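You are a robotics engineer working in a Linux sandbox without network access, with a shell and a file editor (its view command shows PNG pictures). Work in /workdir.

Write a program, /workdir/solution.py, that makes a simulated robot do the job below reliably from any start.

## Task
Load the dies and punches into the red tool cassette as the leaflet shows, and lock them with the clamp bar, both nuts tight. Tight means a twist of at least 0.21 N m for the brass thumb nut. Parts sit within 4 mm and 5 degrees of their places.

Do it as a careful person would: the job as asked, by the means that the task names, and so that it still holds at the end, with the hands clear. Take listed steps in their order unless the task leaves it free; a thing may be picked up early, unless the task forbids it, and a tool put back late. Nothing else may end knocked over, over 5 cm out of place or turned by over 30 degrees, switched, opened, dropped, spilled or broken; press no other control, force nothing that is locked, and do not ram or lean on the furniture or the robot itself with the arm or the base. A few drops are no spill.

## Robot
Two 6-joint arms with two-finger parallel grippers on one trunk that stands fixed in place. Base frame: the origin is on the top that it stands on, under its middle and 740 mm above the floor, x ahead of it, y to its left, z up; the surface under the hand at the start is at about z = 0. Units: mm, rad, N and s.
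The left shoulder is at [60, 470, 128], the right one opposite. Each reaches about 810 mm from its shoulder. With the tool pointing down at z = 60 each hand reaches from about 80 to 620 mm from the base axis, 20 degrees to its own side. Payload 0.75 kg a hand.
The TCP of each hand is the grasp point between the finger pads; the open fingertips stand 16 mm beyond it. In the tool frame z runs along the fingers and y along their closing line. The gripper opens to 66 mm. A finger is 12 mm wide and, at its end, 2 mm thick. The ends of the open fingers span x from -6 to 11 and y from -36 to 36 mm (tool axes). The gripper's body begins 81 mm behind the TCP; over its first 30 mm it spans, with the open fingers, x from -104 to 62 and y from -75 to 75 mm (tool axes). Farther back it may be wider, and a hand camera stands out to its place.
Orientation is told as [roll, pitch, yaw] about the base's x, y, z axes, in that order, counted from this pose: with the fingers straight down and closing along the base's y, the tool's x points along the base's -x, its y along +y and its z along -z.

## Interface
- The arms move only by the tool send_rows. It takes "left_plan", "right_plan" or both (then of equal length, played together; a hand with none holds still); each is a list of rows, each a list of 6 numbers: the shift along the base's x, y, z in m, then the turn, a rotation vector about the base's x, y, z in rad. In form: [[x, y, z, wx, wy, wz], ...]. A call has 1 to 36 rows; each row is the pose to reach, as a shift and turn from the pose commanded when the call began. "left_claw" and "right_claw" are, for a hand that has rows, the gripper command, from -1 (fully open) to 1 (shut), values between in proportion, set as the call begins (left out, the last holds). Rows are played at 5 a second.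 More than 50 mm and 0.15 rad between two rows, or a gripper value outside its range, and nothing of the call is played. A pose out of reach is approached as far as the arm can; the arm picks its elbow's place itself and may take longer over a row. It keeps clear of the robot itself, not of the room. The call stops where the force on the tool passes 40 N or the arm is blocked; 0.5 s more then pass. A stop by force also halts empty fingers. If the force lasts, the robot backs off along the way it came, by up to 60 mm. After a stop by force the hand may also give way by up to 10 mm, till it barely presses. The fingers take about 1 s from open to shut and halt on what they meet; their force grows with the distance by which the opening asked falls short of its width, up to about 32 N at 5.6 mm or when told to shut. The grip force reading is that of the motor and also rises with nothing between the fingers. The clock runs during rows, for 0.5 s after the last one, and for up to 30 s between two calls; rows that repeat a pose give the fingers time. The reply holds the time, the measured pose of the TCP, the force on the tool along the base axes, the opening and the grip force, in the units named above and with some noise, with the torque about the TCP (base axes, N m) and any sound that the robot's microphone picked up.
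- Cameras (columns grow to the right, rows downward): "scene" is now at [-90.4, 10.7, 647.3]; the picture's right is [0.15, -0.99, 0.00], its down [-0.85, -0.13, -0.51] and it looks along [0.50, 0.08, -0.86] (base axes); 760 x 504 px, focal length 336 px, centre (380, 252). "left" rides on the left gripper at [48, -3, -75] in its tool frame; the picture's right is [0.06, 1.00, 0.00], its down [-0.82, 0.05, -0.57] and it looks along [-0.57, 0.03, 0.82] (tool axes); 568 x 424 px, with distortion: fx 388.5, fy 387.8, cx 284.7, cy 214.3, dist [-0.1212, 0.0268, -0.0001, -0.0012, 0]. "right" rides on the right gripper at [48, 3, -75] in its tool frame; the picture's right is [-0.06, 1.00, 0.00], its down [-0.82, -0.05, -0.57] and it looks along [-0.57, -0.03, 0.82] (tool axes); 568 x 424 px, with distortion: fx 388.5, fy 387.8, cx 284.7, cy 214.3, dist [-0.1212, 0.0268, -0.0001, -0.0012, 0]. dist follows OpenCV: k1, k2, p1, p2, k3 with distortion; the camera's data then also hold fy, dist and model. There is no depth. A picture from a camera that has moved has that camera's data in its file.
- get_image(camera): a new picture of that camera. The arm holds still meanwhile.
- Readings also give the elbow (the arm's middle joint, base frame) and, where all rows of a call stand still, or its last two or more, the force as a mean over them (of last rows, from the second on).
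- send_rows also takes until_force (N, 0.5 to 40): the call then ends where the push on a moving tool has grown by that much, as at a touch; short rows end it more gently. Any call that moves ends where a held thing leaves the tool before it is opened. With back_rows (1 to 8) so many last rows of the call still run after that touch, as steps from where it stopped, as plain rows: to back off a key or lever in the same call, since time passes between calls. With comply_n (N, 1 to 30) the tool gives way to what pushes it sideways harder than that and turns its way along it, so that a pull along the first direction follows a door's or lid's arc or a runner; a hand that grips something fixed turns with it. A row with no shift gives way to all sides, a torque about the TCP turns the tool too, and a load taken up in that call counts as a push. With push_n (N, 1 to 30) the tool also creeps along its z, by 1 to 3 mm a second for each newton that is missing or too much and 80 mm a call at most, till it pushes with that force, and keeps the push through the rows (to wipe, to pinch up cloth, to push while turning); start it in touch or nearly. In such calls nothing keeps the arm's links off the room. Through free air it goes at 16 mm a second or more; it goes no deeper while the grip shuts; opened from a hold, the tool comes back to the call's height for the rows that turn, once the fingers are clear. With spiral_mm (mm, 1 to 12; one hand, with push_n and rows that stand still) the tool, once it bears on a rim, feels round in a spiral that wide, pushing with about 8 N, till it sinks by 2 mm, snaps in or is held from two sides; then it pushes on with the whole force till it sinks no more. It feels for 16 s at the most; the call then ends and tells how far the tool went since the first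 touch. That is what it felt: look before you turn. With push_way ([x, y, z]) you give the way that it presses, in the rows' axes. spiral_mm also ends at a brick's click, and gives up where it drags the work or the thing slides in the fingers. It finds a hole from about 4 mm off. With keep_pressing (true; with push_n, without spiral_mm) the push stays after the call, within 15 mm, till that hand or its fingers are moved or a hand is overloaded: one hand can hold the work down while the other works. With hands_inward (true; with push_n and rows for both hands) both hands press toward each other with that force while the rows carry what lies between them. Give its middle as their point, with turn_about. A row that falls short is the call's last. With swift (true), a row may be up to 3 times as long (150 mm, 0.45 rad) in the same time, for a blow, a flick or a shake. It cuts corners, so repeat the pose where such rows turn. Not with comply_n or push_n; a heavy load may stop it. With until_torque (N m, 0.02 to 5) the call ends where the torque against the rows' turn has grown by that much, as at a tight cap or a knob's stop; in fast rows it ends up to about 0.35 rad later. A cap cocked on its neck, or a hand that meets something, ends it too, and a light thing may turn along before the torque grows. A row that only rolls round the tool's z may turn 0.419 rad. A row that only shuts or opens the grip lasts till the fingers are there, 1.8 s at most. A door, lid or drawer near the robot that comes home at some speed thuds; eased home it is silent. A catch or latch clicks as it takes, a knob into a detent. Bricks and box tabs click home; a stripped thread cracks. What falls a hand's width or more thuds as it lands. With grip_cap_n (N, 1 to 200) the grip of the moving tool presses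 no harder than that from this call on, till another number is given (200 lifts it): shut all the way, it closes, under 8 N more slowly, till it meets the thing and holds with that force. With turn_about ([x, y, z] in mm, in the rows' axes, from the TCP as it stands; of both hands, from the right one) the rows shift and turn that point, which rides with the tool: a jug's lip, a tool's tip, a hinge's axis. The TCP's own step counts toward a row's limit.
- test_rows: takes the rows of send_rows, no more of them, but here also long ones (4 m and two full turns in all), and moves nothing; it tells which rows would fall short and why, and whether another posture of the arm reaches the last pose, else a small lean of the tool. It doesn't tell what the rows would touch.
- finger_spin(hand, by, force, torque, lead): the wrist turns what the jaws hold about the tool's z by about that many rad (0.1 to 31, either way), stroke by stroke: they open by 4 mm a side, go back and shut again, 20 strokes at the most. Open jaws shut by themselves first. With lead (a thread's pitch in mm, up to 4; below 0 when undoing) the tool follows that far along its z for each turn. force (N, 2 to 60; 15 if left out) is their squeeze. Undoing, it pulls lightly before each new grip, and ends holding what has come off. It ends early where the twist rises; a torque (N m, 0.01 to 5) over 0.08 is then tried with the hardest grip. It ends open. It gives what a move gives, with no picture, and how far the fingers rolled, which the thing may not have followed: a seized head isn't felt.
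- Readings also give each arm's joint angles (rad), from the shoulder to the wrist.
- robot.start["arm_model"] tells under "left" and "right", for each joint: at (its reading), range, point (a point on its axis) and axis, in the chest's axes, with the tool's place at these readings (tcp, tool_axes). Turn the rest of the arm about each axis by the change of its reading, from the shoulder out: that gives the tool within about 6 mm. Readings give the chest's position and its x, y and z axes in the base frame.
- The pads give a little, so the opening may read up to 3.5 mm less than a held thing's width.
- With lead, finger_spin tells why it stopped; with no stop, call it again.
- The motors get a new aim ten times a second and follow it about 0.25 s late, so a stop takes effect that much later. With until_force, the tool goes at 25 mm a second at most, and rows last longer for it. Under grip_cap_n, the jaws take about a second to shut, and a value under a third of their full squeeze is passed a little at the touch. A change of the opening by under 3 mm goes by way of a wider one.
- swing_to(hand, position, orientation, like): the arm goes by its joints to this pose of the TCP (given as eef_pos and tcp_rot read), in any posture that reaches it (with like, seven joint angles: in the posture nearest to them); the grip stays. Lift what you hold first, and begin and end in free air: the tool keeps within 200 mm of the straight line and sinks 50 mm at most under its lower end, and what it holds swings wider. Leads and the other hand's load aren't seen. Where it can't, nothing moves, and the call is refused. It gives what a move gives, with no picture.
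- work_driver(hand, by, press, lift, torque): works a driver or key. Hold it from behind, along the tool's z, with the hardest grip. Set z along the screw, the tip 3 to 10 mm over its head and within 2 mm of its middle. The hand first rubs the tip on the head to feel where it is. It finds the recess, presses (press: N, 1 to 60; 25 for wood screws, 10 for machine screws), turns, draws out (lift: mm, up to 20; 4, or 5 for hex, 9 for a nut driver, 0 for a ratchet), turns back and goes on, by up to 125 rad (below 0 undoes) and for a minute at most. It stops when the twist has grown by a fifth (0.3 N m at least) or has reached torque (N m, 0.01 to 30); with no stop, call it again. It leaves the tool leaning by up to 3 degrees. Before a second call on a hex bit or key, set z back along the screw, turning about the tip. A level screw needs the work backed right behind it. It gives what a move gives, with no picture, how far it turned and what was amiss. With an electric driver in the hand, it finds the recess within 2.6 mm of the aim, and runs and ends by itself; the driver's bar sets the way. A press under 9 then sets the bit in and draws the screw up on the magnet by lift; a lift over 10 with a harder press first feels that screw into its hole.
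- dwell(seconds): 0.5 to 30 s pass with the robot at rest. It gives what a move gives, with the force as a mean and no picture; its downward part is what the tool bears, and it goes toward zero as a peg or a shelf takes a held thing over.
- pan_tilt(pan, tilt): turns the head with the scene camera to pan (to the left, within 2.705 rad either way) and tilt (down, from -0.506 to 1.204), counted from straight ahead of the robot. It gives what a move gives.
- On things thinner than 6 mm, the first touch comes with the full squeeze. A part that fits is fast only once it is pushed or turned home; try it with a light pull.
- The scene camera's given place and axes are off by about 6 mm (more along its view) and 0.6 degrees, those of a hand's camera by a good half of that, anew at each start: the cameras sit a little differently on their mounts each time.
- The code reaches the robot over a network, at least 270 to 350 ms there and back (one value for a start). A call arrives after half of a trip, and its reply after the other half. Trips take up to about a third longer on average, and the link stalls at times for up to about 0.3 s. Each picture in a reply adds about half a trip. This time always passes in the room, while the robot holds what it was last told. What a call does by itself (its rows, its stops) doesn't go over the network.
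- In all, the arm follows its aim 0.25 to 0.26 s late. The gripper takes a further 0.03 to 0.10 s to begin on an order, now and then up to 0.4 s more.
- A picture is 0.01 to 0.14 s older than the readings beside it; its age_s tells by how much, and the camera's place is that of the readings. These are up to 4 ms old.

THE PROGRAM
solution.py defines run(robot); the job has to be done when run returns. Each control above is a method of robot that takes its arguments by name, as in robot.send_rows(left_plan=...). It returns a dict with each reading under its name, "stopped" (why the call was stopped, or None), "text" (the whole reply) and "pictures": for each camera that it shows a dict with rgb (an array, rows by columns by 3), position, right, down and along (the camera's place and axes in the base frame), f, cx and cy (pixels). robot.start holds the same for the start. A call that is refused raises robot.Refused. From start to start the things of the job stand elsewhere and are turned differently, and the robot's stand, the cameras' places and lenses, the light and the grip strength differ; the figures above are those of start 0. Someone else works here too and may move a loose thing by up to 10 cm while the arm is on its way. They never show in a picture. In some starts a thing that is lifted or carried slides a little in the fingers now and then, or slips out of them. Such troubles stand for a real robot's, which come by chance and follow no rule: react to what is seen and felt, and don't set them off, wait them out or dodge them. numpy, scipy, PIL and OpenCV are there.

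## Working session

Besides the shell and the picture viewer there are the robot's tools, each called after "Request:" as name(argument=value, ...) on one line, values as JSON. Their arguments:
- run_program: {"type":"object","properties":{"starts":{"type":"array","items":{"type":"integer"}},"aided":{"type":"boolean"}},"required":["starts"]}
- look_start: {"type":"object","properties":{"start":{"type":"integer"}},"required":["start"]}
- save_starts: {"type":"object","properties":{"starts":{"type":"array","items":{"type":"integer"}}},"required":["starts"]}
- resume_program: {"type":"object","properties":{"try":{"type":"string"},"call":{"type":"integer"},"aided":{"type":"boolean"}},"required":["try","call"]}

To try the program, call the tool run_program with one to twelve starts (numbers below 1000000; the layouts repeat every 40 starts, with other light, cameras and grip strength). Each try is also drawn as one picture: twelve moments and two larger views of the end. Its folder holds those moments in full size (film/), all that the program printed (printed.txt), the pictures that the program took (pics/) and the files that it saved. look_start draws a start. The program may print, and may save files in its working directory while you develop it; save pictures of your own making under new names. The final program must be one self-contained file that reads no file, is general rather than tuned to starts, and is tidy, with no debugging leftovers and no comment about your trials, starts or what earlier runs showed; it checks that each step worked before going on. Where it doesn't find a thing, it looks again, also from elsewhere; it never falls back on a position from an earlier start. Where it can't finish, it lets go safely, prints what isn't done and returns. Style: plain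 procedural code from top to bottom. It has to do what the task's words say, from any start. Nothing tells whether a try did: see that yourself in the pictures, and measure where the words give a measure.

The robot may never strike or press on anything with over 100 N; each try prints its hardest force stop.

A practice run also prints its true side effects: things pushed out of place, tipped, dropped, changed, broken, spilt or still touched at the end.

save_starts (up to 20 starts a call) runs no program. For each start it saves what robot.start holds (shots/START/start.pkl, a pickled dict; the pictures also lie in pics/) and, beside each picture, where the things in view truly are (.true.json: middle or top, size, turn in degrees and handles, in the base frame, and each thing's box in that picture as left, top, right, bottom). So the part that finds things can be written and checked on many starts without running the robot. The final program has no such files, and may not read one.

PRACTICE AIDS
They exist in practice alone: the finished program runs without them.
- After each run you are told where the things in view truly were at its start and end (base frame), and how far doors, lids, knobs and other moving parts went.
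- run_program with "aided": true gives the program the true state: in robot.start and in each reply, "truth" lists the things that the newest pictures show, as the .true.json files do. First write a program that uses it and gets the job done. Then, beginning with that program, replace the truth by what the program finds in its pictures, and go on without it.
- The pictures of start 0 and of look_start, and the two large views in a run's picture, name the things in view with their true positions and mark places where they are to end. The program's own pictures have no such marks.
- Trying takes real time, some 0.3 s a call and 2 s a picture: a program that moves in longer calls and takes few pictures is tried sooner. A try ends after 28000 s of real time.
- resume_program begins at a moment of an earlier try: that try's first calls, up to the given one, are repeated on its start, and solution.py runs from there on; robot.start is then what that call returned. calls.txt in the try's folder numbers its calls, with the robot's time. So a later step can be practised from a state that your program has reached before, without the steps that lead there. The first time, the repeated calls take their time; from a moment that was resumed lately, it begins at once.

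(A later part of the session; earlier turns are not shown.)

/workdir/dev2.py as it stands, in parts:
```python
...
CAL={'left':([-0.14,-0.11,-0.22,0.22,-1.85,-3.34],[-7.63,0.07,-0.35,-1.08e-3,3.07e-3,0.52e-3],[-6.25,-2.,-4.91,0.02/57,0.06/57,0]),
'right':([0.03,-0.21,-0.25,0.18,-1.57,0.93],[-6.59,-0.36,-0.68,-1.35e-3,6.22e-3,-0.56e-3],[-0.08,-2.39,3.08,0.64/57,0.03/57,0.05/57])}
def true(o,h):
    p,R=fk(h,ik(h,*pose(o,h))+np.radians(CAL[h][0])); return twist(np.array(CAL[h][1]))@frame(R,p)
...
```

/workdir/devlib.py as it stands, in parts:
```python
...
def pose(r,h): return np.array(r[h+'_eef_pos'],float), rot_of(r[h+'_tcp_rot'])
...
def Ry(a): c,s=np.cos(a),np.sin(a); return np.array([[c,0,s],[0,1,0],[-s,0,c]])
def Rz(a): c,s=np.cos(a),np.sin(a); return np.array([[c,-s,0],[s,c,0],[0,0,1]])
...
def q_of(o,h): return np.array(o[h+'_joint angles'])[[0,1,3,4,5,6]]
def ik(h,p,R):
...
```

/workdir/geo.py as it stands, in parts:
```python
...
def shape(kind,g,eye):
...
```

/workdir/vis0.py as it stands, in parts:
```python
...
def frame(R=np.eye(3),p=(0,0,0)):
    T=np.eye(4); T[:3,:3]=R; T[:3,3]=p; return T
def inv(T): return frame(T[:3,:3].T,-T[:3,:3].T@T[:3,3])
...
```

```bash
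cd /workdir; python3 -c "
from dev2 import *
L=pickle.load(open('runs/016_start0/log.pkl','rb'))
for i,(n,k,o) in enumerate(L[:14]):
    if 'clock' in o:
        print(i,n,{a:(b if 'plan' not in a else len(b)) for a,b in k.items()},o['clock'],np.round(true(o,'right')[:3,3],1),o['stopped'],o['right_wrist_force'],o['right_opening'],np.round(q_of(o,'right'),3))
print(L[6][2]['text'])
"; python3 -c "
from PIL import Image
import glob
print(sorted(glob.glob('/workdir/runs/016_start0/film/*')))"
```

```text
0 start {} 171.5 [287.6 -88.3  64.6] stopped in row 2 (right hand): the torque grew by the amount asked; the commanded pose is now the measured one [-5.0, -9.1, -0.1] 28.6 [ 1.019  0.504  1.407  0.003  1.424 -2.56 ]
1 send_rows {'right_plan': 1, 'right_claw': 1, 'grip_cap_n': 16} 173.1 [287.7 -88.3  64.6] None [-5.5, -7.3, 1.1] 29.1 [ 1.016  0.506  1.407  0.007  1.424 -2.567]
2 send_rows {'right_plan': 4} 175.2 [288.2 -83.6  64.2] None [-5.9, -8.7, -6.0] 29.6 [ 1.028  0.513  1.396 -0.009  1.419 -1.367]
3 send_rows {'right_plan': 4} 177.1 [291.2 -86.1  65.7] None [-4.8, -10.2, -2.1] 28.7 [ 1.025  0.525  1.37  -0.019  1.456 -0.166]
4 send_rows {'right_plan': 4} 178.7 [290.2 -86.   67.1] None [-2.0, -2.8, 1.6] 29.2 [1.014 0.529 1.361 0.01  1.47  1.018]
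5 send_rows {'right_plan': 4} 180.4 [291.1 -84.6  66.2] None [8.0, 13.0, 6.0] 29.2 [1.009 0.524 1.372 0.021 1.447 2.206]
6 send_rows {'right_plan': 1, 'right_claw': -0.1212121212121211} 182.6 [291.1 -84.5  66.1] None [1.6, 3.7, 2.3] 37.4 [1.009 0.522 1.374 0.021 1.445 2.211]
7 send_rows {'right_plan': 13} 186.3 [314.3 -93.9  59.6] stopped in row 13 (right hand): the arm was blocked (hand on something outside); the commanded pose is now the measured one [3.0, 5.2, 2.1] 37.4 [ 0.969  0.524  1.389 -0.014  1.395 -2.344]
8 send_rows {'right_plan': 1, 'right_claw': 1} 188.8 [314.3 -93.9  59.6] None [2.1, 2.5, 1.4] 0.2 [ 0.969  0.524  1.391 -0.014  1.395 -2.339]
9 send_rows {'right_plan': 4} 190.5 [314.5 -94.6  62.9] None [-9.0, -14.3, -2.9] 0.2 [ 0.976  0.522  1.384 -0.031  1.408 -1.136]
10 send_rows {'right_plan': 4} 192.2 [313.7 -94.1  64. ] None [-8.2, -11.8, -0.7] 0.2 [ 0.977  0.536  1.356 -0.03   1.443  0.061]
11 send_rows {'right_plan': 4} 194.1 [315.  -94.1  64.7] None [-10.7, -16.0, -1.8] 0.2 [ 0.963  0.543  1.344 -0.005  1.456  1.25 ]
12 send_rows {'right_plan': 4} 195.8 [314.5 -93.6  59.5] None [6.8, 10.0, 3.1] 0.2 [0.962 0.545 1.358 0.007 1.435 2.44 ]
13 send_rows {'right_plan': 1, 'right_claw': -0.1212121212121211} 198.3 [ 329.3 -102.2   59.1] None [10.7, -3.2, -2.4] 35.1 [ 0.935  0.545  1.358 -0.019  1.422  2.452]
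clock: 182.6
left_eef_pos: [175.2, 167.6, 143.6]
left_tcp_rot: [-0.009, -0.4, -0.996]
left_wrist_force: [0.3, -1.2, 0.9]
left_mean force: [0.61, -0.6, 0.44]
left_ft_torque: [0.12, 0.02, -0.01]
left_opening: 32.6
left_grip_force: 0.1
left_joint angles: [1.265, -0.305, 0.0, 2.232, -0.129, 0.831, 0.335]
left_elbow: [49.2, 499.8, 432.4]
right_eef_pos: [294.4, -90.3, 66.8]
right_tcp_rot: [-0.173, -0.103, -1.199]
right_wrist_force: [1.6, 3.7, 2.3]
right_mean force: [1.88, 3.02, 1.7]
right_ft_torque: [-0.27, 0.28, -0.02]
right_opening: 37.4
right_grip_force: 0.2
right_joint angles: [1.009, 0.522, 0.0, 1.374, 0.021, 1.445, 2.211]
right_elbow: [167.4, -298.9, 359.1]
right joints allow a turn about the tool's z of: [0.698, -5.236]
chest position: [0.1, 0.1, 128.1]
chest axes: [[1.0, 0.0, 0.0], [0.0, 1.0, 0.0], [0.0, 0.0, 1.0]]
head pan, tilt: [0.154, 1.035]
['/workdir/runs/016_start0/film/00_90s.png', '/workdir/runs/016_start0/film/01_101s.png', '/workdir/runs/016_start0/film/02_107s.png', '/workdir/runs/016_start0/film/03_119s.png', '/workdir/runs/016_start0/film/04_136s.png', '/workdir/runs/016_start0/film/05_144s.png', '/workdir/runs/016_start0/film/06_164s.png', '/workdir/runs/016_start0/film/07_173s.png', '/workdir/runs/016_start0/film/08_192s.png', '/workdir/runs/016_start0/film/09_216s.png', '/workdir/runs/016_start0/film/10_231s.png', '/workdir/runs/016_start0/film/11_256s.png']
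```

```bash
cd /workdir; timeout 250 python3 grip1.py 2>&1 | tail -14; python3 -c "
import pickle,numpy as np,json
from devlib import *
from vis0 import *
np.set_printoptions(precision=4,suppress=True,linewidth=160)
for s in (0,1,2,17):
    o=pickle.load(open(f'shots/{s}/start.pkl','rb'))
    P=o['pictures']['left']; print({k:v for k,v in P.items() if k!='rgb'})
    p,R=pose(o,'left'); print(inv(frame(R,p))@frame(np.c_[P['right'],P['down'],P['along']],P['position']))
print(o.keys())
from collections import Counter
C=Counter()
for s in range(40):
    for t in json.load(open(f'shots/{s}/pics/000_scene.true.json'))['things']:
        C[(t['name'],t.get('tilt'),t['centre'][2])]+=1
for k in sorted(C,key=str): print(k,C[k])
"; df -h /workdir | tail -1; nproc; free -m
```

```text
(array([ 6.17,  0.36, 22.16, -6.83]), array([-0.19,  0.52, -0.17,  0.35,  0.19, -0.56,  0.17, -0.31]))
(array([-3.07, -0.01, 20.98, -6.46]), array([ 0.23, -0.78,  0.09,  1.62, -0.19,  0.14, -0.13, -1.01]))
(array([-0.21,  2.13,  3.57, -6.59]), array([ 0.46, -0.63,  0.43, -0.48, -0.46,  0.79, -0.43,  0.33]))
[ -3.3   21.42   6.63  20.92 -24.19   5.79  13.01  14.87  -0.05   1.92] [ 0.    6.25  0.    0.01 -0.06  0.08] 0.14628848280459403
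left [[-3.3   1.98  9.81 -0.04 -0.65 -0.99  0.92]
 [ 1.13 -0.    8.29 -0.13 -0.12  0.08  0.93]
 [-3.2   1.74  7.38 -0.03  0.02  0.1   0.95]
 [-2.04 -0.42 -2.11 -0.02 -0.11  0.17  0.95]] [-1.24  0.05  4.69 -0.05 -0.16  0.06  0.95] [2.7  1.84 4.42 0.14 0.31 0.5  0.02] 0.851496396121718
right [[-6.14 -0.26  6.09  0.29  0.04 -0.17  0.95]
 [-4.33 -0.98  2.09  0.01 -0.05  0.01  0.93]
 [ 4.41  0.38  1.45  0.02  0.05  0.05  0.95]
 [-3.06  1.7   3.07  0.1  -0.04  0.01  0.95]] [-1.4  -0.04  3.23  0.01  0.09  0.05  0.95] [3.01 1.96 3.84 0.1  0.13 0.22 0.02] 0.875516347292736
{'position': array([289.8, 244.6, 307.8]), 'right': array([-0.0575,  0.9983,  0.0078]), 'down': array([0.8208, 0.0428, 0.5696]), 'along': array([ 0.5682,  0.0392, -0.8219]), 'f': 388.5, 'cx': 284.7, 'cy': 214.3, 'fy': 387.8, 'dist': array([-0.1212,  0.0268, -0.0001, -0.0012,  0.    ]), 'model': 'radial', 'age_s': 0.039}
[[  0.0576  -0.8168  -0.5739  48.7231]
 [  0.9983   0.0468   0.0335  -2.278 ]
 [ -0.0004  -0.575    0.8182 -74.5785]
 [  0.       0.       0.       1.    ]]
{'position': array([300.2,  65.7, 306.2]), 'right': array([-0.0552,  0.9984,  0.0103]), 'down': array([0.8229, 0.0397, 0.5667]), 'along': array([ 0.5654,  0.0399, -0.8239]), 'f': 388.5, 'cx': 284.7, 'cy': 214.3, 'fy': 387.8, 'dist': array([-0.1212,  0.0268, -0.0001, -0.0012,  0.    ]), 'model': 'radial', 'age_s': 0.056}
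[[  0.0593  -0.8165  -0.5743  47.6088]
 [  0.9982   0.0487   0.034   -3.2402]
 [  0.0003  -0.5753   0.818  -74.717 ]
 [  0.       0.       0.       1.    ]]
{'position': array([276.6, 138.1, 338.7]), 'right': array([-0.0588,  0.9983,  0.0091]), 'down': array([0.8192, 0.043 , 0.5719]), 'along': array([ 0.5705,  0.0411, -0.8203]), 'f': 388.5, 'cx': 284.7, 'cy': 214.3, 'fy': 387.8, 'dist': array([-0.1212,  0.0268, -0.0001, -0.0012,  0.    ]), 'model': 'radial', 'age_s': 0.045}
[[  0.0608  -0.8162  -0.5745  48.5651]
 [  0.9982   0.0498   0.0349  -3.5252]
 [  0.0002  -0.5756   0.8178 -74.5929]
 [  0.       0.       0.       1.    ]]
{'position': array([275.9, 139.6, 357.4]), 'right': array([-0.0603,  0.9981,  0.009 ]), 'down': array([0.8196, 0.0443, 0.5712]), 'along': array([ 0.5698,  0.0418, -0.8207]), 'f': 388.5, 'cx': 284.7, 'cy': 214.3, 'fy': 387.8, 'dist': array([-0.1212,  0.0268, -0.0001, -0.0012,  0.    ]), 'model': 'radial', 'age_s': 0.123}
[[  0.0603  -0.8167  -0.5739  48.1734]
 [  0.9981   0.0495   0.0344  -3.2288]
 [  0.0003  -0.5749   0.8182 -74.5921]
 [  0.       0.       0.       1.    ]]
dict_keys(['stopped', 'text', 'clock', 'left_eef_pos', 'left_tcp_rot', 'left_wrist_force', 'left_ft_torque', 'left_opening', 'left_grip_force', 'left_joint angles', 'left_elbow', 'right_eef_pos', 'right_tcp_rot', 'right_wrist_force', 'right_ft_torque', 'right_opening', 'right_grip_force', 'right_joint angles', 'right_elbow', 'chest position', 'chest axes', 'head pan, tilt', 'pictures', 'arm_model'])
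('blue-banded die', 0, 30.0) 34
('blue-banded die', 98, 17.0) 6
('blue-banded punch', 0, 40.0) 35
('blue-banded punch', 102, 14.0) 3
('blue-banded punch', 68, 26.0) 1
('blue-banded punch', 74, 24.0) 1
('brass thumb nut', 0, 9.0) 80
('clamp bar', 0, 47.0) 40
('ear punch', 0, 40.0) 72
('ear punch', 101, 24.0) 1
('ear punch', 102, 14.0) 7
('green-banded die', 0, 30.0) 36
('green-banded die', 98, 17.0) 4
('leaflet', 0, 133.0) 38
('orange-banded punch', 0, 40.0) 37
('orange-banded punch', 102, 14.0) 3
('pen pot', 0, 49.0) 5
('red-banded die', 0, 30.0) 37
('red-banded die', 90, 10.0) 3
('ring binder', 0, 159.0) 4
('yellow-banded die', 0, 30.0) 36
('yellow-banded die', 90, 15.0) 1
('yellow-banded die', 98, 17.0) 3
/dev/vda        252G  2.0G   80G   3% /
2
               total        used        free      shared  buff/cache   available
Mem:            3984         343        3450          13         411        3641
Swap:              0           0           0
```

View /workdir/pics/a.png

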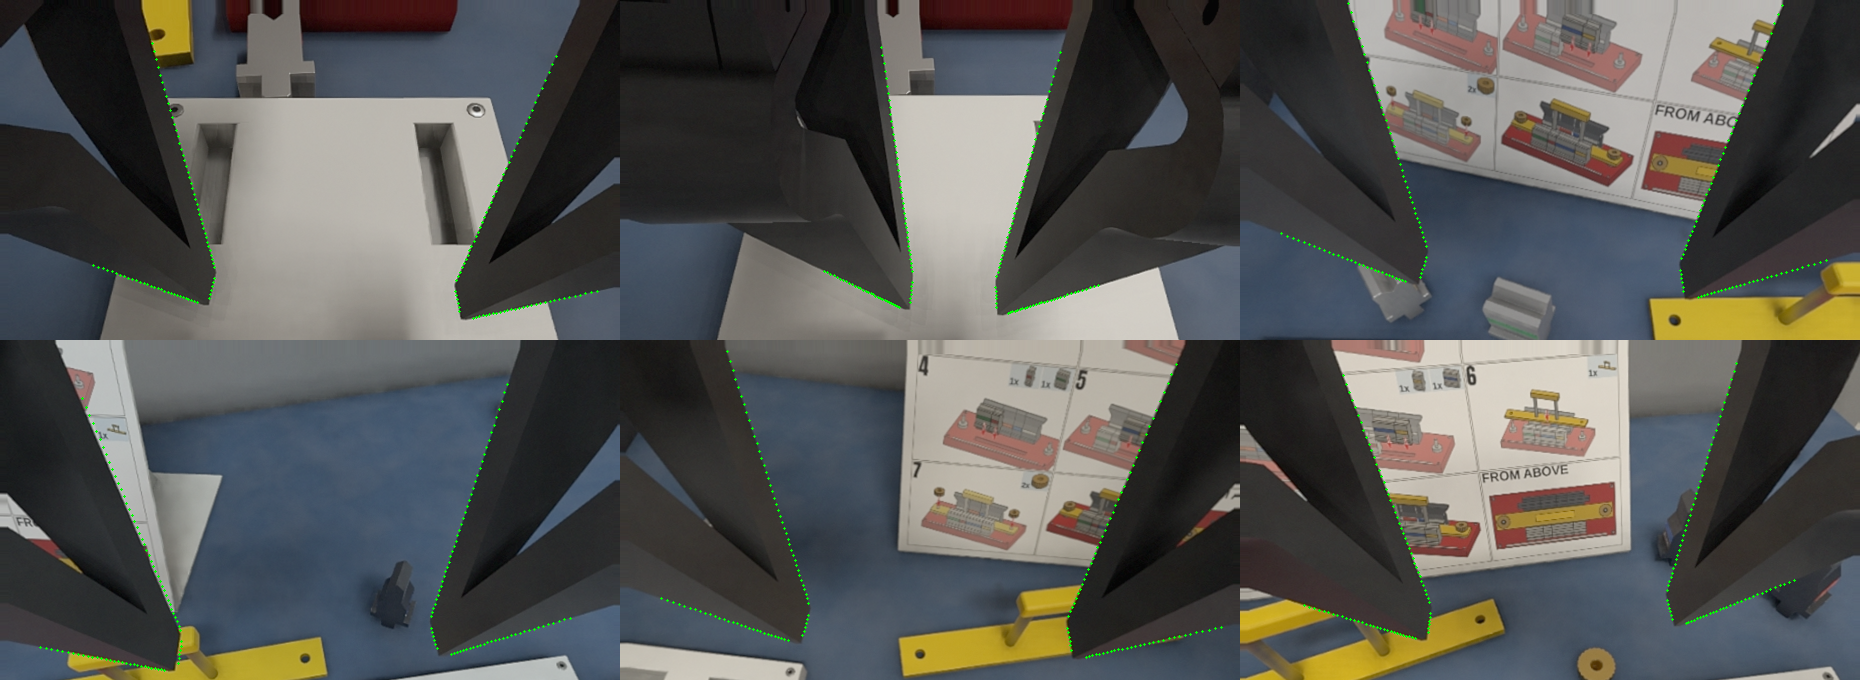

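```bash
cd /workdir; python3 -c "
import pickle,numpy as np,glob,re
from devlib import *
from vis0 import *
np.set_printoptions(precision=4,suppress=True,linewidth=160)
from collections import Counter
C=Counter(); M={'left':[],'right':[]}
for f in sorted(glob.glob('runs/*/log.pkl')):
    L=pickle.load(open(f,'rb'))
    for n,k,o in L:
        for l in o['text'].split('\n'):
            if not l.startswith(('clock','left_','right_','chest','head','left joints','right joints')): C[(n,re.sub(r'-?[\d.]+','#',l)[:230])]+=1
        if 'clock' in o: last=o
        if n=='get_image' and k['camera']!='scene':
            h=k['camera']; P=o['pictures'][h]; p,R=pose(last,h); M[h].append(inv(frame(R,p))@frame(np.c_[P['right'],P['down'],P['along']],P['position']))
for k,v in C.most_common(): print(v,k)
for h in M: print(h,len(M[h]),np.median(M[h],0),np.std(M[h],0),sep='\n'); print(Rot.from_matrix(np.median(M[h],0)[:3,:3]).as_rotvec(),Rot.from_matrix(np.median(M[h],0)[:3,:3]).as_euler('YZX',degrees=True),Rot.from_matrix(np.median(M[h],0)[:3,:3]).as_euler('ZYZ',degrees=True))
o=pickle.load(open('shots/3/start.pkl','rb')); print(o['arm_model']['left'])
"
```

```text
301 ('get_image', 'taken')
89 ('send_rows', 'stops so far: #, the hardest at # N')
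69 ('send_rows', 'hardest press of base, trunk or arm so far: # N')
20 ('send_rows', 'stops so far: #')
8 ('send_rows', 'right hand out of reach, approached as far as the arm can: row # (row #: the arm is stretched; short by # mm and # rad)')
7 ('send_rows', 'the left upper arm leant on something, up to # N')
5 ('finger_spin', 'fingers rolled: #')
5 ('finger_spin', 'strokes: #')
3 ('send_rows', 'stopped in row # (left hand): the force on the tool passed its limit at # N (the readings are from after the stop); the commanded pose is now the measured one')
3 ('send_rows', 'right hand out of reach, approached as far as the arm can: row # (row #: joint # at its end (# is at the shoulder); short by # mm and # rad)')
2 ('send_rows', 'stopped in row # (right hand): the held thing left the tool; the commanded pose is now the measured one')
2 ('send_rows', 'stopped in row # (left hand): the arm was blocked (upper arm on something outside); the commanded pose is now the measured one')
1 ('finger_spin', 'stopped: the arm has no room for the strokes')
1 ('finger_spin', 'stopped: the jaws are shut, and hold nothing')
1 ('send_rows', 'stopped in row # (right hand): the torque grew by the amount asked; the commanded pose is now the measured one')
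1 ('start', 'stopped in row # (right hand): the torque grew by the amount asked; the commanded pose is now the measured one')
1 ('send_rows', 'stopped in row # (right hand): the arm was blocked (hand on something outside); the commanded pose is now the measured one')
1 ('send_rows', 'stopped in row # (right hand): the force on the tool passed its limit at # N (the readings are from after the stop); the commanded pose is now the measured one')
left
138
[[  0.0589  -0.8164  -0.5744  48.3714]
 [  0.9983   0.0481   0.034   -3.2195]
 [ -0.0001  -0.5755   0.8178 -74.6228]
 [  0.       0.       0.       1.    ]]
[[0.0013 0.0007 0.001  0.6441]
 [0.0001 0.0012 0.0011 0.7066]
 [0.001  0.001  0.0007 0.3192]
 [0.     0.     0.     0.    ]]
[-0.4905 -0.4622  1.4604] [  0.1237  86.6212 -35.2551] [176.6109  35.1316 -89.9873]
right
148
[[ -0.0607  -0.8165  -0.5741  48.0148]
 [  0.9981  -0.0492  -0.0355   3.142 ]
 [  0.0008  -0.5752   0.818  -74.1518]
 [  0.       0.       0.       1.    ]]
[[0.0013 0.0007 0.0011 0.492 ]
 [0.0001 0.0014 0.0013 0.5383]
 [0.0014 0.001  0.0007 0.3739]
 [0.     0.     0.     0.    ]]
[-0.4684 -0.499   1.575 ] [-179.2897   86.5195  144.1757] [-176.4584   35.1153  -90.075 ]
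{'at': [0.94108, 0.50091, 0.0, 0.8402, 0.00017, 1.81462, 0.93934], 'range': [[-3.05433, 3.05433], [-1.81514, 1.22173], [0.0, 0.0], [0.03491, 3.10669], [-3.05433, 3.05433], [-1.8326, 2.19911], [-3.05433, 3.05433]], 'point': [[60.0, 470.0, -48.0], [60.0, 470.0, 0.0], [60.0, 470.0, 0.0], [175.6, 311.3, 234.6], [290.3, 153.9, 280.1], [347.6, 75.2, 302.9], [346.7, 76.4, 198.2]], 'axis': [[0.0, 0.0, -1.0], [0.8082, 0.5889, 0.0], [0.0, 0.0, 0.0], [0.8082, 0.5889, 0.0], [-0.5734, 0.787, -0.2277], [0.8083, 0.5888, -0.0002], [0.0085, -0.0113, 0.9999]], 'slides': [False, False, False, False, False, False, False], 'tcp': [346.0, 77.5, 103.2], 'tool_axes': [[-1.0, 0.001, 0.0077], [0.0011, 0.9999, 0.0113], [-0.0077, 0.0113, -0.9999]]}
```

```bash
cd /workdir; python3 -c "
import pickle,numpy as np,glob,re
from devlib import *
from vis0 import *
np.set_printoptions(precision=2,suppress=True,linewidth=160)
def nom(h):
    s=1 if h=='left' else -1
    return frame(Rz(-s*np.radians(3.45)))@frame(p=(48.3,0,-74.4))@frame(Ry(np.radians(-35.12))@Rz(np.pi/2))
for f in ['runs/006_start0/log.pkl','runs/008_start0/log.pkl','runs/014_start21/log.pkl']:
    L=pickle.load(open(f,'rb')); print(f); c=0
    for i,(n,k,o) in enumerate(L):
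        if 'clock' in o: last=o
        if n=='get_image' and k['camera']!='scene':
            h=k['camera']; P=o['pictures'][h]; p,R=pose(last,h); A=frame(np.c_[P['right'],P['down'],P['along']],P['position'])@inv(nom(h))
            nx=[x for a,b,x in L[i:] if 'clock' in x]
            q=ik(h,A[:3,3],A[:3,:3]); q1=ik(h,p,R)
            c+=1
            if c<15: print(i,h,A[:3,3]-p,1000*(q-q1),1000*(q_of(last,h)-q1),1000*(q_of(last,h)-q),P['age_s'])
"; grep -h "steady\|noise" runs/*/printed.txt | head -3
```

```text
runs/006_start0/log.pkl
3 left [-0.6   0.32  0.12] [ 0.43 -3.26  4.25  0.06 -2.71 -1.94] [-1.43 -1.11  2.22  0.4  -1.78 -2.75] [-1.86  2.15 -2.03  0.34  0.93 -0.8 ] 0.026
5 left [-1.01  0.3   0.17] [ 1.63 -2.94  3.9   0.02 -0.97  1.  ] [ 0.02  1.43 -0.19  1.04  0.54 -0.81] [-1.61  4.37 -4.09  1.02  1.51 -1.81] 0.036
7 left [-0.67  0.43  0.19] [ 0.35 -2.99  2.86 -0.32 -0.45 -1.8 ] [ 0.14  0.59 -0.31 -0.12 -1.93 -1.78] [-0.21  3.58 -3.17  0.2  -1.49  0.01] 0.04
9 left [-0.31  0.34  0.09] [-0.74 -2.72  2.96  1.33 -2.85 -3.61] [-2.41 -0.35  0.73  2.51 -1.79 -4.  ] [-1.68  2.36 -2.23  1.19  1.06 -0.4 ] 0.025
12 left [-0.92  0.08  0.13] [ 3.3  -1.63  1.46 -0.35 -0.4   0.77] [-0.06  0.3   0.59 -0.76 -1.61 -0.03] [-3.35  1.94 -0.87 -0.41 -1.21 -0.8 ] 0.023
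14 left [-1.01  0.5   0.22] [ 0.73 -4.23  1.9  -2.42  2.73  1.17] [-0.29  2.07  0.46 -0.84 -0.42 -1.08] [-1.02  6.3  -1.44  1.57 -3.15 -2.25] 0.035
16 left [-1.11  0.27  0.64] [ 8.31 -3.77 -0.41  2.93  6.52  1.34] [ 0.43  0.74  0.02  1.1  -0.72 -0.91] [-7.88  4.5   0.43 -1.83 -7.24 -2.25] 0.046
18 left [-1.12  0.18  0.38] [ 4.93 -0.97 -0.42  1.29  2.68  0.89] [-1.76 -0.58  0.4  -0.47 -1.86 -1.63] [-6.69  0.39  0.82 -1.76 -4.54 -2.53] 0.028
21 left [-0.57  0.05  0.25] [ 1.26 -2.    2.31 -0.49 -1.04 -0.25] [ 0.35 -0.29  2.76 -0.38 -0.16 -1.01] [-0.91  1.71  0.44  0.11  0.88 -0.76] 0.029
23 left [-0.66  0.61  0.19] [ 1.02 -3.26  4.16 -0.39 -1.29  0.06] [-0.56 -0.42  0.94  0.45 -0.84 -0.5 ] [-1.58  2.84 -3.22  0.84  0.44 -0.56] 0.029
25 left [-1.17  0.47  0.15] [ 2.14 -3.22  3.27 -1.53  0.53  0.49] [ 1.46 -0.3  -0.13 -2.11 -1.02  0.29] [-0.68  2.92 -3.41 -0.58 -1.55 -0.19] 0.046
27 left [-0.35  0.07  0.15] [ 1.01 -1.87  2.27 -0.88 -1.6  -0.84] [ 0.15 -1.08  0.6   0.08 -0.67 -2.03] [-0.87  0.79 -1.67  0.96  0.93 -1.19] 0.019
29 left [-1.17  0.44  0.32] [ 0.99 -4.16  3.9  -0.68 -0.33 -0.08] [ 1.15  1.37  1.04 -1.24 -1.75  0.67] [ 0.16  5.54 -2.86 -0.56 -1.42  0.75] 0.032
31 left [-0.58 -0.17 -0.06] [ 1.26 -0.62  1.24  0.09 -0.77  0.02] [-1.61  1.47  0.03  0.77  0.04 -1.03] [-2.87  2.08 -1.2   0.68  0.8  -1.05] 0.027
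runs/008_start0/log.pkl
5 left [-0.66  0.04  0.07] [ 2.15 -1.35  1.05  0.15 -0.34  1.21] [ 0.43  1.08  0.45  1.5  -0.78 -0.97] [-1.71  2.43 -0.61  1.35 -0.45 -2.18] 0.046
7 left [-0.49  0.48  0.06] [ 1.74 -2.35  2.56 -1.12 -0.85  1.86] [-0.21  0.44  0.78 -0.28 -2.39 -0.03] [-1.95  2.78 -1.78  0.84 -1.55 -1.89] 0.028
9 left [-0.74  0.49 -0.11] [ 3.13 -2.03  2.89 -2.05 -1.17  3.18] [ 0.78  1.01  2.38 -1.24 -1.57  1.93] [-2.35  3.04 -0.51  0.81 -0.4  -1.25] 0.034
11 left [-0.81  0.35  0.03] [ 2.23 -2.21  2.15  0.22 -0.34  1.08] [ 1.06 -0.01  1.28  0.52 -0.51 -0.93] [-1.17  2.2  -0.87  0.3  -0.17 -2.01] 0.025
13 left [-0.77  0.33  0.31] [ 2.48 -2.41  1.4  -0.34  0.71  0.38] [ 0.25 -0.01  1.25  0.15  0.9  -1.73] [-2.23  2.4  -0.15  0.49  0.19 -2.1 ] 0.035
15 left [-0.85 -0.06  0.19] [ 1.66 -1.96  2.74 -0.21 -1.4  -0.03] [ 0.64  1.4   0.84  0.21 -0.17 -1.28] [-1.02  3.35 -1.89  0.42  1.23 -1.25] 0.017
17 right [-0.07  0.4  -0.42] [ 2.15  1.97 -0.23 -7.3  -2.51  8.58] [ 0.1   0.88  0.61  1.62  0.71 -1.4 ] [-2.05 -1.09  0.84  8.93  3.21 -9.97] 0.03
19 left [-0.89  0.23 -0.08] [ 1.63 -1.98  3.74 -0.56 -1.32  0.4 ] [ 0.73  0.7  -0.89  0.12 -0.11  0.07] [-0.9   2.69 -4.63  0.68  1.21 -0.32] 0.033
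20 right [ 0.09  0.68 -0.27] [ 1.01  2.99 -1.49 -0.58 -1.36  0.63] [ -1.83   1.46  -0.75  10.23   1.67 -11.48] [ -2.85  -1.53   0.74  10.81   3.03 -12.11] 0.021
22 left [-0.89  0.39 -0.07] [ 1.72 -2.32  4.34 -1.13 -1.41 -0.39] [ 0.23  0.52  0.24 -1.28 -0.24 -1.79] [-1.5   2.84 -4.1  -0.15  1.17 -1.4 ] 0.029
23 right [-0.12  0.48 -0.28] [ 1.95  1.73 -0.01 -3.07 -3.21  4.56] [-0.31 -0.16  1.42  7.88 -1.32 -8.04] [ -2.26  -1.89   1.43  10.95   1.89 -12.6 ] 0.016
25 left [-0.65 -0.22  0.02] [ 1.31 -0.99  1.73  0.05 -1.72  0.25] [-0.78  1.81 -0.83  1.4  -1.01 -0.34] [-2.09  2.8  -2.55  1.35  0.71 -0.6 ] 0.039
26 right [-0.01  0.86 -0.09] [  4.3    2.74  -2.23 -20.55  -3.08  23.17] [ 1.1   1.84 -1.61 -7.54 -0.09  6.13] [ -3.2   -0.9    0.62  13.01   2.99 -17.04] 0.039
28 left [-0.77  0.23  0.22] [ 1.33 -3.16  4.9  -0.35 -2.96  0.25] [-0.83 -0.9   1.09  0.65 -1.67 -0.68] [-2.16  2.26 -3.81  1.01  1.29 -0.93] 0.017
runs/014_start21/log.pkl
8 left [-0.58 -1.19  0.26] [ 3.86  0.02 -0.57  1.52 -0.1   3.56] [-0.4   0.08  0.63  0.17 -1.2  -1.17] [-4.26  0.06  1.2  -1.35 -1.1  -4.72] 0.036
10 left [-0.73 -0.92  0.01] [ 3.2   1.67 -2.09 -1.51  1.28  1.52] [-0.5  -1.29  2.72 -1.66 -1.58 -0.22] [-3.7  -2.97  4.81 -0.14 -2.85 -1.74] 0.045
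14 left [-0.21 -1.09 -0.15] [ 4.36 -0.56  1.28  0.97  0.81  4.13] [ 0.47 -0.05  1.53  0.76 -1.45 -0.48] [-3.89  0.51  0.24 -0.21 -2.26 -4.61] 0.016
16 left [-0.51 -1.17  0.24] [ 6.53  0.75 -1.41 -3.04  2.41  6.73] [ 0.07  1.29  1.2  -0.63 -0.23  0.33] [-6.46  0.54  2.61  2.42 -2.64 -6.4 ] 0.026
20 left [-0.43 -1.16  0.4 ] [ 3.44  3.47 -4.8  -0.79  3.71  1.97] [-0.85  0.34 -0.83  0.85  1.63 -2.05] [-4.3  -3.13  3.97  1.64 -2.08 -4.01] 0.024
24 left [-0.56 -0.54  0.11] [ 2.78  1.63 -1.51  0.62  2.68  3.54] [ 0.98  1.25  1.   -0.48  0.47 -1.98] [-1.8  -0.38  2.52 -1.1  -2.21 -5.52] 0.022
26 left [-0.06 -0.89  0.04] [ 0.98  3.11 -3.7   0.55  1.01 -0.82] [-0.59  1.37  2.01 -0.18 -0.54 -2.64] [-1.57 -1.74  5.71 -0.73 -1.55 -1.82] 0.042
28 left [-0.31 -1.15 -0.19] [ 1.65  5.65 -7.99 -0.81  4.69 -1.12] [-0.56 -0.14  1.86  0.05 -0.83  0.07] [-2.22 -5.78  9.85  0.86 -5.52  1.18] 0.031
35 left [-0.19 -1.45  0.1 ] [  1.69   5.9  -10.1    0.25   5.43   0.74] [ 0.88  1.58 -1.39 -0.05  0.6  -0.96] [-0.81 -4.32  8.71 -0.3  -4.83 -1.7 ] 0.021
40 left [-0.29 -1.18  0.11] [ 3.5   3.36 -4.12 -1.46  2.43  1.92] [ 0.44  2.19 -0.37 -1.38  1.64 -0.63] [-3.06 -1.17  3.75  0.08 -0.79 -2.55] 0.028
45 left [-0.21 -1.02  0.07] [ 5.76  0.99 -0.99 -1.42  1.4   5.5 ] [-0.34  1.26  0.09 -0.33 -0.05 -0.12] [-6.1   0.27  1.08  1.09 -1.45 -5.62] 0.036
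50 left [-0.14 -0.86  0.32] [ 2.03  2.19 -4.54 -1.7   2.5  -0.35] [-0.56  0.33  0.56  0.03 -0.95 -2.44] [-2.59 -1.86  5.11  1.73 -3.45 -2.09] 0.014
55 left [ 0.42 -0.96  1.06] [ 0.39  3.49 -8.8  -0.35  4.3  -0.37] [-0.47  1.63 -0.25  0.46 -0.49 -1.01] [-0.86 -1.86  8.56  0.81 -4.79 -0.64] 0.043
58 right [-0.71  0.02 -0.09] [ 0.7  -2.23  2.79  0.33 -0.99  0.7 ] [ 1.3  -0.25  1.16 -0.98 -1.06 -0.03] [ 0.6   1.98 -1.62 -1.31 -0.07 -0.73] 0.033
```

```bash
mkdir -p /workdir/src /workdir/old; cd /workdir; cat > src/s1.py <<'EOF'
"""Loads the dies and punches into the red cassette as the leaflet shows and locks them with the clamp bar.

Poses are 4 x 4 matrices in the base frame (mm, rad).  The program fits edge models of the things to its
pictures, calibrates each arm and hand camera on the fixtures, plans every grasp against what it has seen,
and looks at the result of each step before it goes on.
"""
import cv2
import numpy as np
from numpy.lib.stride_tricks import sliding_window_view
from scipy.spatial import ConvexHull
from scipy.spatial.transform import Rotation

X, Y, Z = 0, 1, 2


class Setback(Exception):
    """A step did not go as planned."""


# ---------------------------------------------------------------------------------------------- frames

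def shift(x=0.0, y=0.0, z=0.0):
    T = np.zeros(np.broadcast(x, y, z).shape + (4, 4)) + np.eye(4)
    T[..., X, 3], T[..., Y, 3], T[..., Z, 3] = x, y, z
    return T


def turn(axis, angle):
    i, j = (axis + 1) % 3, (axis + 2) % 3
    T = np.zeros(np.shape(angle) + (4, 4)) + np.eye(4)
    T[..., i, i] = T[..., j, j] = np.cos(angle)
    T[..., j, i] = np.sin(angle)
    T[..., i, j] = -T[..., j, i]
    return T


def frame(R, p):
    T = np.eye(4)
    T[:3, :3], T[:3, 3] = R, p
    return T


def twist(x):
    """The pose given by a shift and a rotation vector."""
    return frame(cv2.Rodrigues(np.array(x[3:], float))[0], x[:3])


def change(A, B):
    """Shift and rotation vector, along the outer axes, that lead from pose A to pose B."""
    return np.r_[B[:3, 3] - A[:3, 3], Rotation.from_matrix(B[:3, :3] @ A[:3, :3].T).as_rotvec()]


def changed(A, x):
    return frame(twist(x)[:3, :3] @ A[:3, :3], A[:3, 3] + x[:3])


def inv(T):
    return np.linalg.inv(T)


def put(T, points):
    return points @ np.swapaxes(T[..., :3, :3], -1, -2) + (T[..., None, :3, 3] if T.ndim > 2 else T[:3, 3])


def norm(v):
    return np.sqrt((np.asarray(v) ** 2).sum(-1))


def pointing(yaw, pitch):
    """Tool turn with the fingers down, or leaning by `pitch` toward the heading `yaw`."""
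    return turn(Z, yaw) @ turn(Y, np.pi - pitch)


# ------------------------------------------------------------------------------------------------ arms

LOWEST = np.array([-2.9, -1.6, 0.5, -2.9, 0.3, -2.98])
HIGHEST = np.array([2.9, 1.17, 3.0, 2.9, 2.15, 2.98])
UPPER_ARM, UPPER_ARM_BEND = np.hypot(59.55, 300), np.arctan2(59.55, 300)
JOINT_AXES = [Z, Y, Y, Z, Y, Z]
WIDE = 66.0


def new_arm(robot, name, side):
    """The state of one arm; `offsets`, `base` and `mount` are what the calibration corrects."""
    mount = turn(Z, -0.0602 * side) @ shift(48.3, 0, -74.4) @ turn(Y, -0.613) @ turn(Z, -np.pi / 2)
    arm = dict(robot=robot, name=name, side=side, offsets=np.zeros(6), base=shift(60, 470 * side, 128),
               mount=mount, way=np.zeros(6), extra=np.zeros(6), held=None)
    take_readings(arm, robot.start)
    arm['sent'] = arm['read']
    return arm


def joint_frames(base, q):
    a = np.moveaxis(q, -1, 0)
    waist = base @ turn(Z, a[0])
    shoulder = waist @ turn(Y, a[1])
    elbow = shoulder @ shift(59.55, 0, 300) @ turn(Y, a[2])
    roll = elbow @ shift(z=300) @ turn(Z, a[3])
    wrist = roll @ turn(Y, a[4])
    return waist, shoulder, elbow, roll, wrist, wrist @ turn(Z, a[5]) @ shift(z=200)


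def tool_at(arm, q):
    return joint_frames(arm['base'], q)[-1]


def joints_for(base, T):
    """Joint angles (elbow up) for tool poses; NaN where the arm is too short."""
    T = inv(base) @ T
    x, y, z = np.moveaxis(T[..., :3, 3] - 200 * T[..., :3, Z], -1, 0)
    with np.errstate(invalid='ignore'):
        bend = np.arccos((x * x + y * y + z * z - UPPER_ARM ** 2 - 300 ** 2) / (600 * UPPER_ARM))
    waist, elbow = np.arctan2(y, x), bend + UPPER_ARM_BEND
    shoulder = (np.arctan2(np.hypot(x, y), z) - UPPER_ARM_BEND
                - np.arctan2(300 * np.sin(bend), UPPER_ARM + 300 * np.cos(bend)))
    W = turn(Y, -shoulder - elbow) @ turn(Z, -waist) @ T
    return np.stack([waist, shoulder, elbow, np.arctan2(W[..., 1, 2], W[..., 0, 2]),
                     np.arccos(np.clip(W[..., 2, 2], -1, 1)), np.arctan2(W[..., 2, 1], -W[..., 2, 0])], -1)


def joint_margin(arm, q):
    read = q - arm['offsets']
    return np.nan_to_num(np.minimum(read - LOWEST, HIGHEST - read).min(-1), nan=-1)


def take_readings(arm, reply):
    name = arm['name']
    T = frame(Rotation.from_euler('xyz', reply[name + '_tcp_rot']).as_matrix(), reply[name + '_eef_pos'])
    arm['read'] = joints_for(shift(60, 470 * arm['side'], 128), T @ pointing(0, 0))
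    arm['opening'] = reply[name + '_opening']


def posture(arm):
    return arm['read'] + arm['offsets']


def tool(arm):
    return tool_at(arm, posture(arm))


def lag(arm, q, way):
    """How far each joint's command has to lead it, for gravity and for friction in the direction `way`."""
    frames = joint_frames(arm['base'], q)

    def moment(mass, place, joints):
        return mass / 1000 * np.array([np.cross(place - F[:3, 3], [0, 0, -1]) @ F[:3, axis] * (j < joints)
                                       for j, (F, axis) in enumerate(zip(frames, JOINT_AXES))])

    own = (moment(0.8, put(frames[1], np.array([42., 0, 210])), 2)
           + moment(0.9, put(frames[2], np.array([0., 0, 150])), 3)
           + moment(0.9, put(frames[5], np.array([-10., 0, -125])), 5))
    load = moment(arm['held']['mass'], put(frames[5], np.array([0., 0, 20])), 5) if arm['held'] else 0 * own
    gravity = [0, 4.6, 6.3, 0, 0, 0] + own * [0, 23, 0, 138, 76, 0] + load * [0, 70, 60, 900, 260, 0]
    friction = [4.2, 8.0, 6.5, 3.2, 4.0, 2.8] + np.abs(own + load) * [0, 11.5, 0, 0, 0, 0]
    return (friction * way - gravity) / 1000


def send(arm, commands, **options):
    """Plays joint commands as rows; a stop or a row that falls short is a setback."""
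    name = arm['name']
    for first in range(0, len(commands), 36):
        part = commands[first:first + 36]
        start = joint_frames(np.eye(4), arm['sent'])[-1]
        rows = [(change(start, T) / [1000, 1000, 1000, 1, 1, 1]).tolist() for T in joint_frames(np.eye(4), part)[-1]]
        reply = arm['robot'].send_rows(**{name + '_plan': rows}, **options)
        take_readings(arm, reply)
        arm['sent'] = arm['read'] if reply['stopped'] else part[-1]
        if reply['stopped']:
            raise Setback(reply['stopped'])
        if 'out of reach' in reply['text']:
            swing(arm, posture(arm))
            raise Setback('the %s arm fell short' % name)
    return reply


def follow(arm, path, learn=True):
    """Moves through joint angles.  In free air (`learn`) the error left over corrects the next commands."""
    commands, before = [], posture(arm)
    for q in path:
        arm['way'] = np.clip(arm['way'] + (q - before) / 0.0008, -1, 1)
        commands.append(q - arm['offsets'] + lag(arm, q, arm['way']) + arm['extra'])
        before = q
    reply = send(arm, np.array(commands + commands[-1:]))
    if learn:
        arm['extra'] = np.clip(arm['extra'] + np.clip(path[-1] - posture(arm), -0.02, 0.02), -0.05, 0.05)
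    return reply


def line(arm, start, goal, step):
    """Joint angles along the straight way between two tool poses, `step` mm apart at the most."""
    way = change(start, goal)
    count = int(max(norm(way[:3]) / step, norm(way[3:]) / 0.07)) + 1
    return joints_for(arm['base'], np.array([changed(start, way * (i + 1) / count) for i in range(count)]))


def glide(arm, goal, step=10, learn=True):
    path = line(arm, tool(arm), goal, step)
    if joint_margin(arm, path).min() < -0.06 or np.abs(np.diff(np.r_[[posture(arm)], path], axis=0)).max() > 0.4:
        raise Setback('the %s arm cannot follow a straight way' % arm['name'])
    follow(arm, path, learn)


def miss(arm, goal, depth=16):
    """How far the point `depth` mm along the fingers lies from where it would be at the goal."""
    return (tool(arm) - goal)[:3] @ [0, 0, depth, 1]


def settle(arm, goal, within=0.7, depth=16, tries=4):
    for _ in range(tries):
        if norm(miss(arm, goal, depth) * [1, 1, 0.5]) < within:
            return
        glide(arm, goal)


def grip(arm, opening, force=200):
    """Sets the opening; at 0 the fingers shut on what lies between them."""
    options = {arm['name'] + '_claw': float(np.clip(1 - opening / 33, -1, 1)), 'grip_cap_n': force}
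    send(arm, arm['sent'][None], **options)


def swing(arm, q):
    """Goes to a posture with the robot's own planner, after which the commanded pose is known for sure."""
    read = q - arm['offsets']
    T = joint_frames(shift(60, 470 * arm['side'], 128), read)[-1]
    rot = Rotation.from_matrix((T @ inv(pointing(0, 0)))[:3, :3]).as_euler('xyz')
    like = np.insert(read * np.where(np.array(JOINT_AXES) == Z, -arm['side'], 1), 2, 0)
    reply = arm['robot'].swing_to(hand=arm['name'], position=T[:3, 3].tolist(), orientation=rot.tolist(),
                                  like=like.tolist())
    take_readings(arm, reply)
    arm['sent'] = arm['read'] if reply['stopped'] else read
    arm['extra'] = np.zeros(6)


EOF
cat > solution.py <<'EOF'
import sys,time,pickle
sys.path.insert(0,'/workdir/src'); sys.path.insert(0,'/workdir')
from s1 import *
import dev2
np.set_printoptions(precision=1,suppress=True,linewidth=200)
def run(robot):
    a=new_arm(robot,'right',-1); c=dev2.CAL['right']; a['offsets']=np.radians(c[0]); a['base']=twist(np.array(c[1]))@a['base']
    last=[robot.start]; orig=robot.send_rows
    class R:
        def __getattr__(s,n):
            def f(**k): last[0]=getattr(robot,n)(**k); return last[0]
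            return f
    a['robot']=R()
    def show(tag):
        o=last[0]; print(tag,o['clock'],tool(a)[:3,3],[(t['centre'][2],t['yaw']) for t in o['truth'] if 'nut' in t['name'] and t['centre'][0]<400],'q6 %.3f lag %.0f'%(a['read'][5],1000*(a['sent']-a['read'])[5]),'tq',o['right_ft_torque'][2],o['right_opening'],o['right_grip_force'],'x',1000*a['extra'],[l[:80] for l in o['text'].split('\n') if not l.startswith(('clock','left','right','chest','head','stops'))])
    def at(z,spin):
        q=joints_for(a['base'],shift(290.2,-88.2,z)@pointing(0,0)); q[5]=spin; return q
    show('s'); grip(a,40); show('open')
    follow(a,np.array([at(z,a['read'][5]) for z in (72,80,88)])); show('up')
    for k in range(4):
        follow(a,np.array([at(88,s) for s in np.linspace(posture(a)[5],-2.6,38 if k else 3)])); show('back')
        follow(a,np.array([at(z,-2.6) for z in (82,76,72)])); show('down')
        follow(a,np.array([at(z,-2.6) for z in (68,65)])); show('down')
        for i in range(2): glide(a,tool_at(a,at(65,-2.6))); show('fix')
        grip(a,0,12); show('shut')
        for j in range(5):
            s=a['sent'].copy(); send(a,s+np.outer(np.arange(1,4)/3,[0,0,0,0,0,1.])); show('turn')
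        big=(a['sent']-a['read'])[5]>0.02
        if big:
            for cap in (16,20,200):
                grip(a,0,cap); show('cap%d'%cap)
                for j in range(3): send(a,a['sent'][None]+[0,0,0,0,0,0.03]); show('  more')
            break
        grip(a,40); show('open'); a['way'][5]=1
        follow(a,np.array([at(z,posture(a)[5]) for z in (72,80,88)])); show('up')
    grip(a,40); show('open')
EOF
```

```text
(no output)
```

Request:
resume_program(try="013_start0", call=84, aided=true)

```text
start 0: the program crashed; ended at 174 s after 2 calls; force stops 0; side effects: none; picture: runs/017_start0/film.png
truly, at the start (base frame, mm): green-banded die middle [211.0, 476.0, 17.0], turned 12.0 degrees; red-banded die middle [323.0, 212.0, 10.0], turned -63.0 degrees; blue-banded die middle [345.0, 485.0, 17.0], turned -14.0 degrees; yellow-banded die middle [145.0, 205.0, 30.0], turned 171.0 degrees; ear punch middle [469.0, -227.0, 40.0], turned -63.0 degrees; orange-banded punch middle [452.0, -343.0, 40.0], turned -121.0 degrees; blue-banded punch middle [127.0, -145.0, 40.0], turned 12.0 degrees; ear punch middle [423.0, -149.0, 40.0], turned -160.0 degrees; clamp bar middle [409.0, 67.0, 47.0], turned -80.0 degrees; brass thumb nut middle [452.0, 264.0, 9.0], turned 44.0 degrees; brass thumb nut middle [333.0, -139.0, 9.0], turned -40.0 degrees; leaflet middle [598.0, 96.0, 133.0], turned -93.0 degrees; ring binder middle [620.0, 560.0, 159.0], turned -88.0 degrees
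truly, at the end (base frame, mm): green-banded die middle [211.0, 476.0, 17.0], turned 12.0 degrees; red-banded die middle [323.0, 212.0, 10.0], turned -63.0 degrees; yellow-banded die middle [145.0, 205.0, 30.0], turned 171.0 degrees; ear punch middle [469.0, -227.0, 40.0], turned -63.0 degrees; orange-banded punch middle [452.0, -343.0, 40.0], turned -121.0 degrees; blue-banded punch middle [127.0, -145.0, 40.0], turned 12.0 degrees; ear punch middle [423.0, -149.0, 40.0], turned -160.0 degrees; clamp bar middle [290.0, 30.0, 79.0], turned -90.0 degrees; brass thumb nut middle [452.0, 264.0, 9.0], turned 44.0 degrees; brass thumb nut middle [290.0, -88.0, 50.0], turned 161.0 degrees; leaflet middle [598.0, 96.0, 133.0], turned -93.0 degrees
s 171.5 [287.6 -88.3  64.6] [(50.0, 160.0)] q6 -2.559 lag 0 tq -0.02 28.6 31.6 x [0. 0. 0. 0. 0. 0.] ['stopped in row 2 (right hand): the torque grew by the amount asked; the commande']
open 173.2 [287.6 -88.4  64.6] [(50.0, 161.0)] q6 -2.563 lag 4 tq -0.04 39.9 0.1 x [0. 0. 0. 0. 0. 0.] []
Traceback (most recent call last):
  File "solution.py", line 19, in run
    follow(a,np.array([at(z,a['read'][5]) for z in (72,80,88)])); show('up')
    ~~~~~~^^^^^^^^^^^^^^^^^^^^^^^^^^^^^^^^^^^^^^^^^^^^^^^^^^^^^^
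  File "/workdir/src/s1.py", line 183, in follow
    reply = send(arm, np.array(commands + commands[-1:]))
  File "/workdir/src/s1.py", line 165, in send
    reply = arm['robot'].send_rows(**{name + '_plan': rows}, **options)
  File "solution.py", line 11, in f
    def f(**k): last[0]=getattr(robot,n)(**k); return last[0]
                        ~~~~~~~~~~~~~~~~^^^^^
Refused: row 1 steps farther than a row can; nothing moved
```

```bash
cd /workdir; python3 -c "
import sys; sys.path.insert(0,'src')
from s1 import *
import pickle,dev2
np.set_printoptions(precision=3,suppress=True)
L=pickle.load(open('runs/016_start0/log.pkl','rb'))
class R: start=L[0][2]
a=new_arm(R,'right',-1); print(a['read'],R.start['right_joint angles'])
c=dev2.CAL['right']; a['offsets']=np.radians(c[0]); a['base']=twist(np.array(c[1]))@a['base']
q=joints_for(a['base'],shift(290.2,-88.2,72)@pointing(0,0)); print(q,tool_at(a,q)); print(lag(a,q,np.ones(6)))
q[5]=-2.56; print(tool_at(a,q),tool(a))
"
```

```text
[ 1.018  0.505  1.406  0.004  1.427 -2.559] [1.019, 0.504, 0.0, 1.407, 0.003, 1.424, -2.56]
[ 1.019  0.389  1.552 -0.005  1.196  1.02 ] [[ -1.   -0.    0.  290.2]
 [ -0.    1.    0.  -88.2]
 [ -0.    0.   -1.   72. ]
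 [  0.    0.    0.    1. ]]
[ 0.004 -0.006  0.     0.002  0.004  0.003]
[[  0.905   0.425   0.    290.2  ]
 [  0.425  -0.905   0.    -88.2  ]
 [  0.     -0.     -1.     72.   ]
 [  0.      0.      0.      1.   ]] [[  0.907   0.41   -0.096 287.577]
 [  0.396  -0.908  -0.134 -88.308]
 [ -0.143   0.084  -0.986  64.647]
 [  0.      0.      0.      1.   ]]
```

```bash
cd /workdir; python3 - <<'EOF'
s=open('src/s1.py').read()
old=s[s.index("def send(arm"):s.index("        reply = arm['robot'].send_rows(")]
new='''def send(arm, commands, **options):
    """Plays joint commands as rows; a stop or a row that falls short is a setback."""
    name, steps = arm['name'], []
    for before, after in zip([arm['sent'], *commands], commands):
        way = change(tool_at(arm, before), tool_at(arm, after))
        largest_turn = 0.13 if np.abs(after - before)[:5].max() > 1e-7 else 0.35
        count = int(max(norm(way[:3]) / 44, norm(way[3:]) / largest_turn, np.abs(after - before).max() / 0.35)) + 1
        steps += list(np.linspace(before, after, count + 1)[1:])
    for part in np.array_split(np.array(steps), (len(steps) + 35) // 36):
        start = joint_frames(np.eye(4), arm['sent'])[-1]
        rows = [(change(start, T) / [1000, 1000, 1000, 1, 1, 1]).tolist() for T in joint_frames(np.eye(4), part)[-1]]
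'''
open('src/s1.py','w').write(s.replace(old,new))
s=open('solution.py').read()
s=s.replace("np.linspace(posture(a)[5],-2.6,38 if k else 3)","[posture(a)[5],-2.6]")
open('solution.py','w').write(s)
EOF
```

```text
(no output)
```

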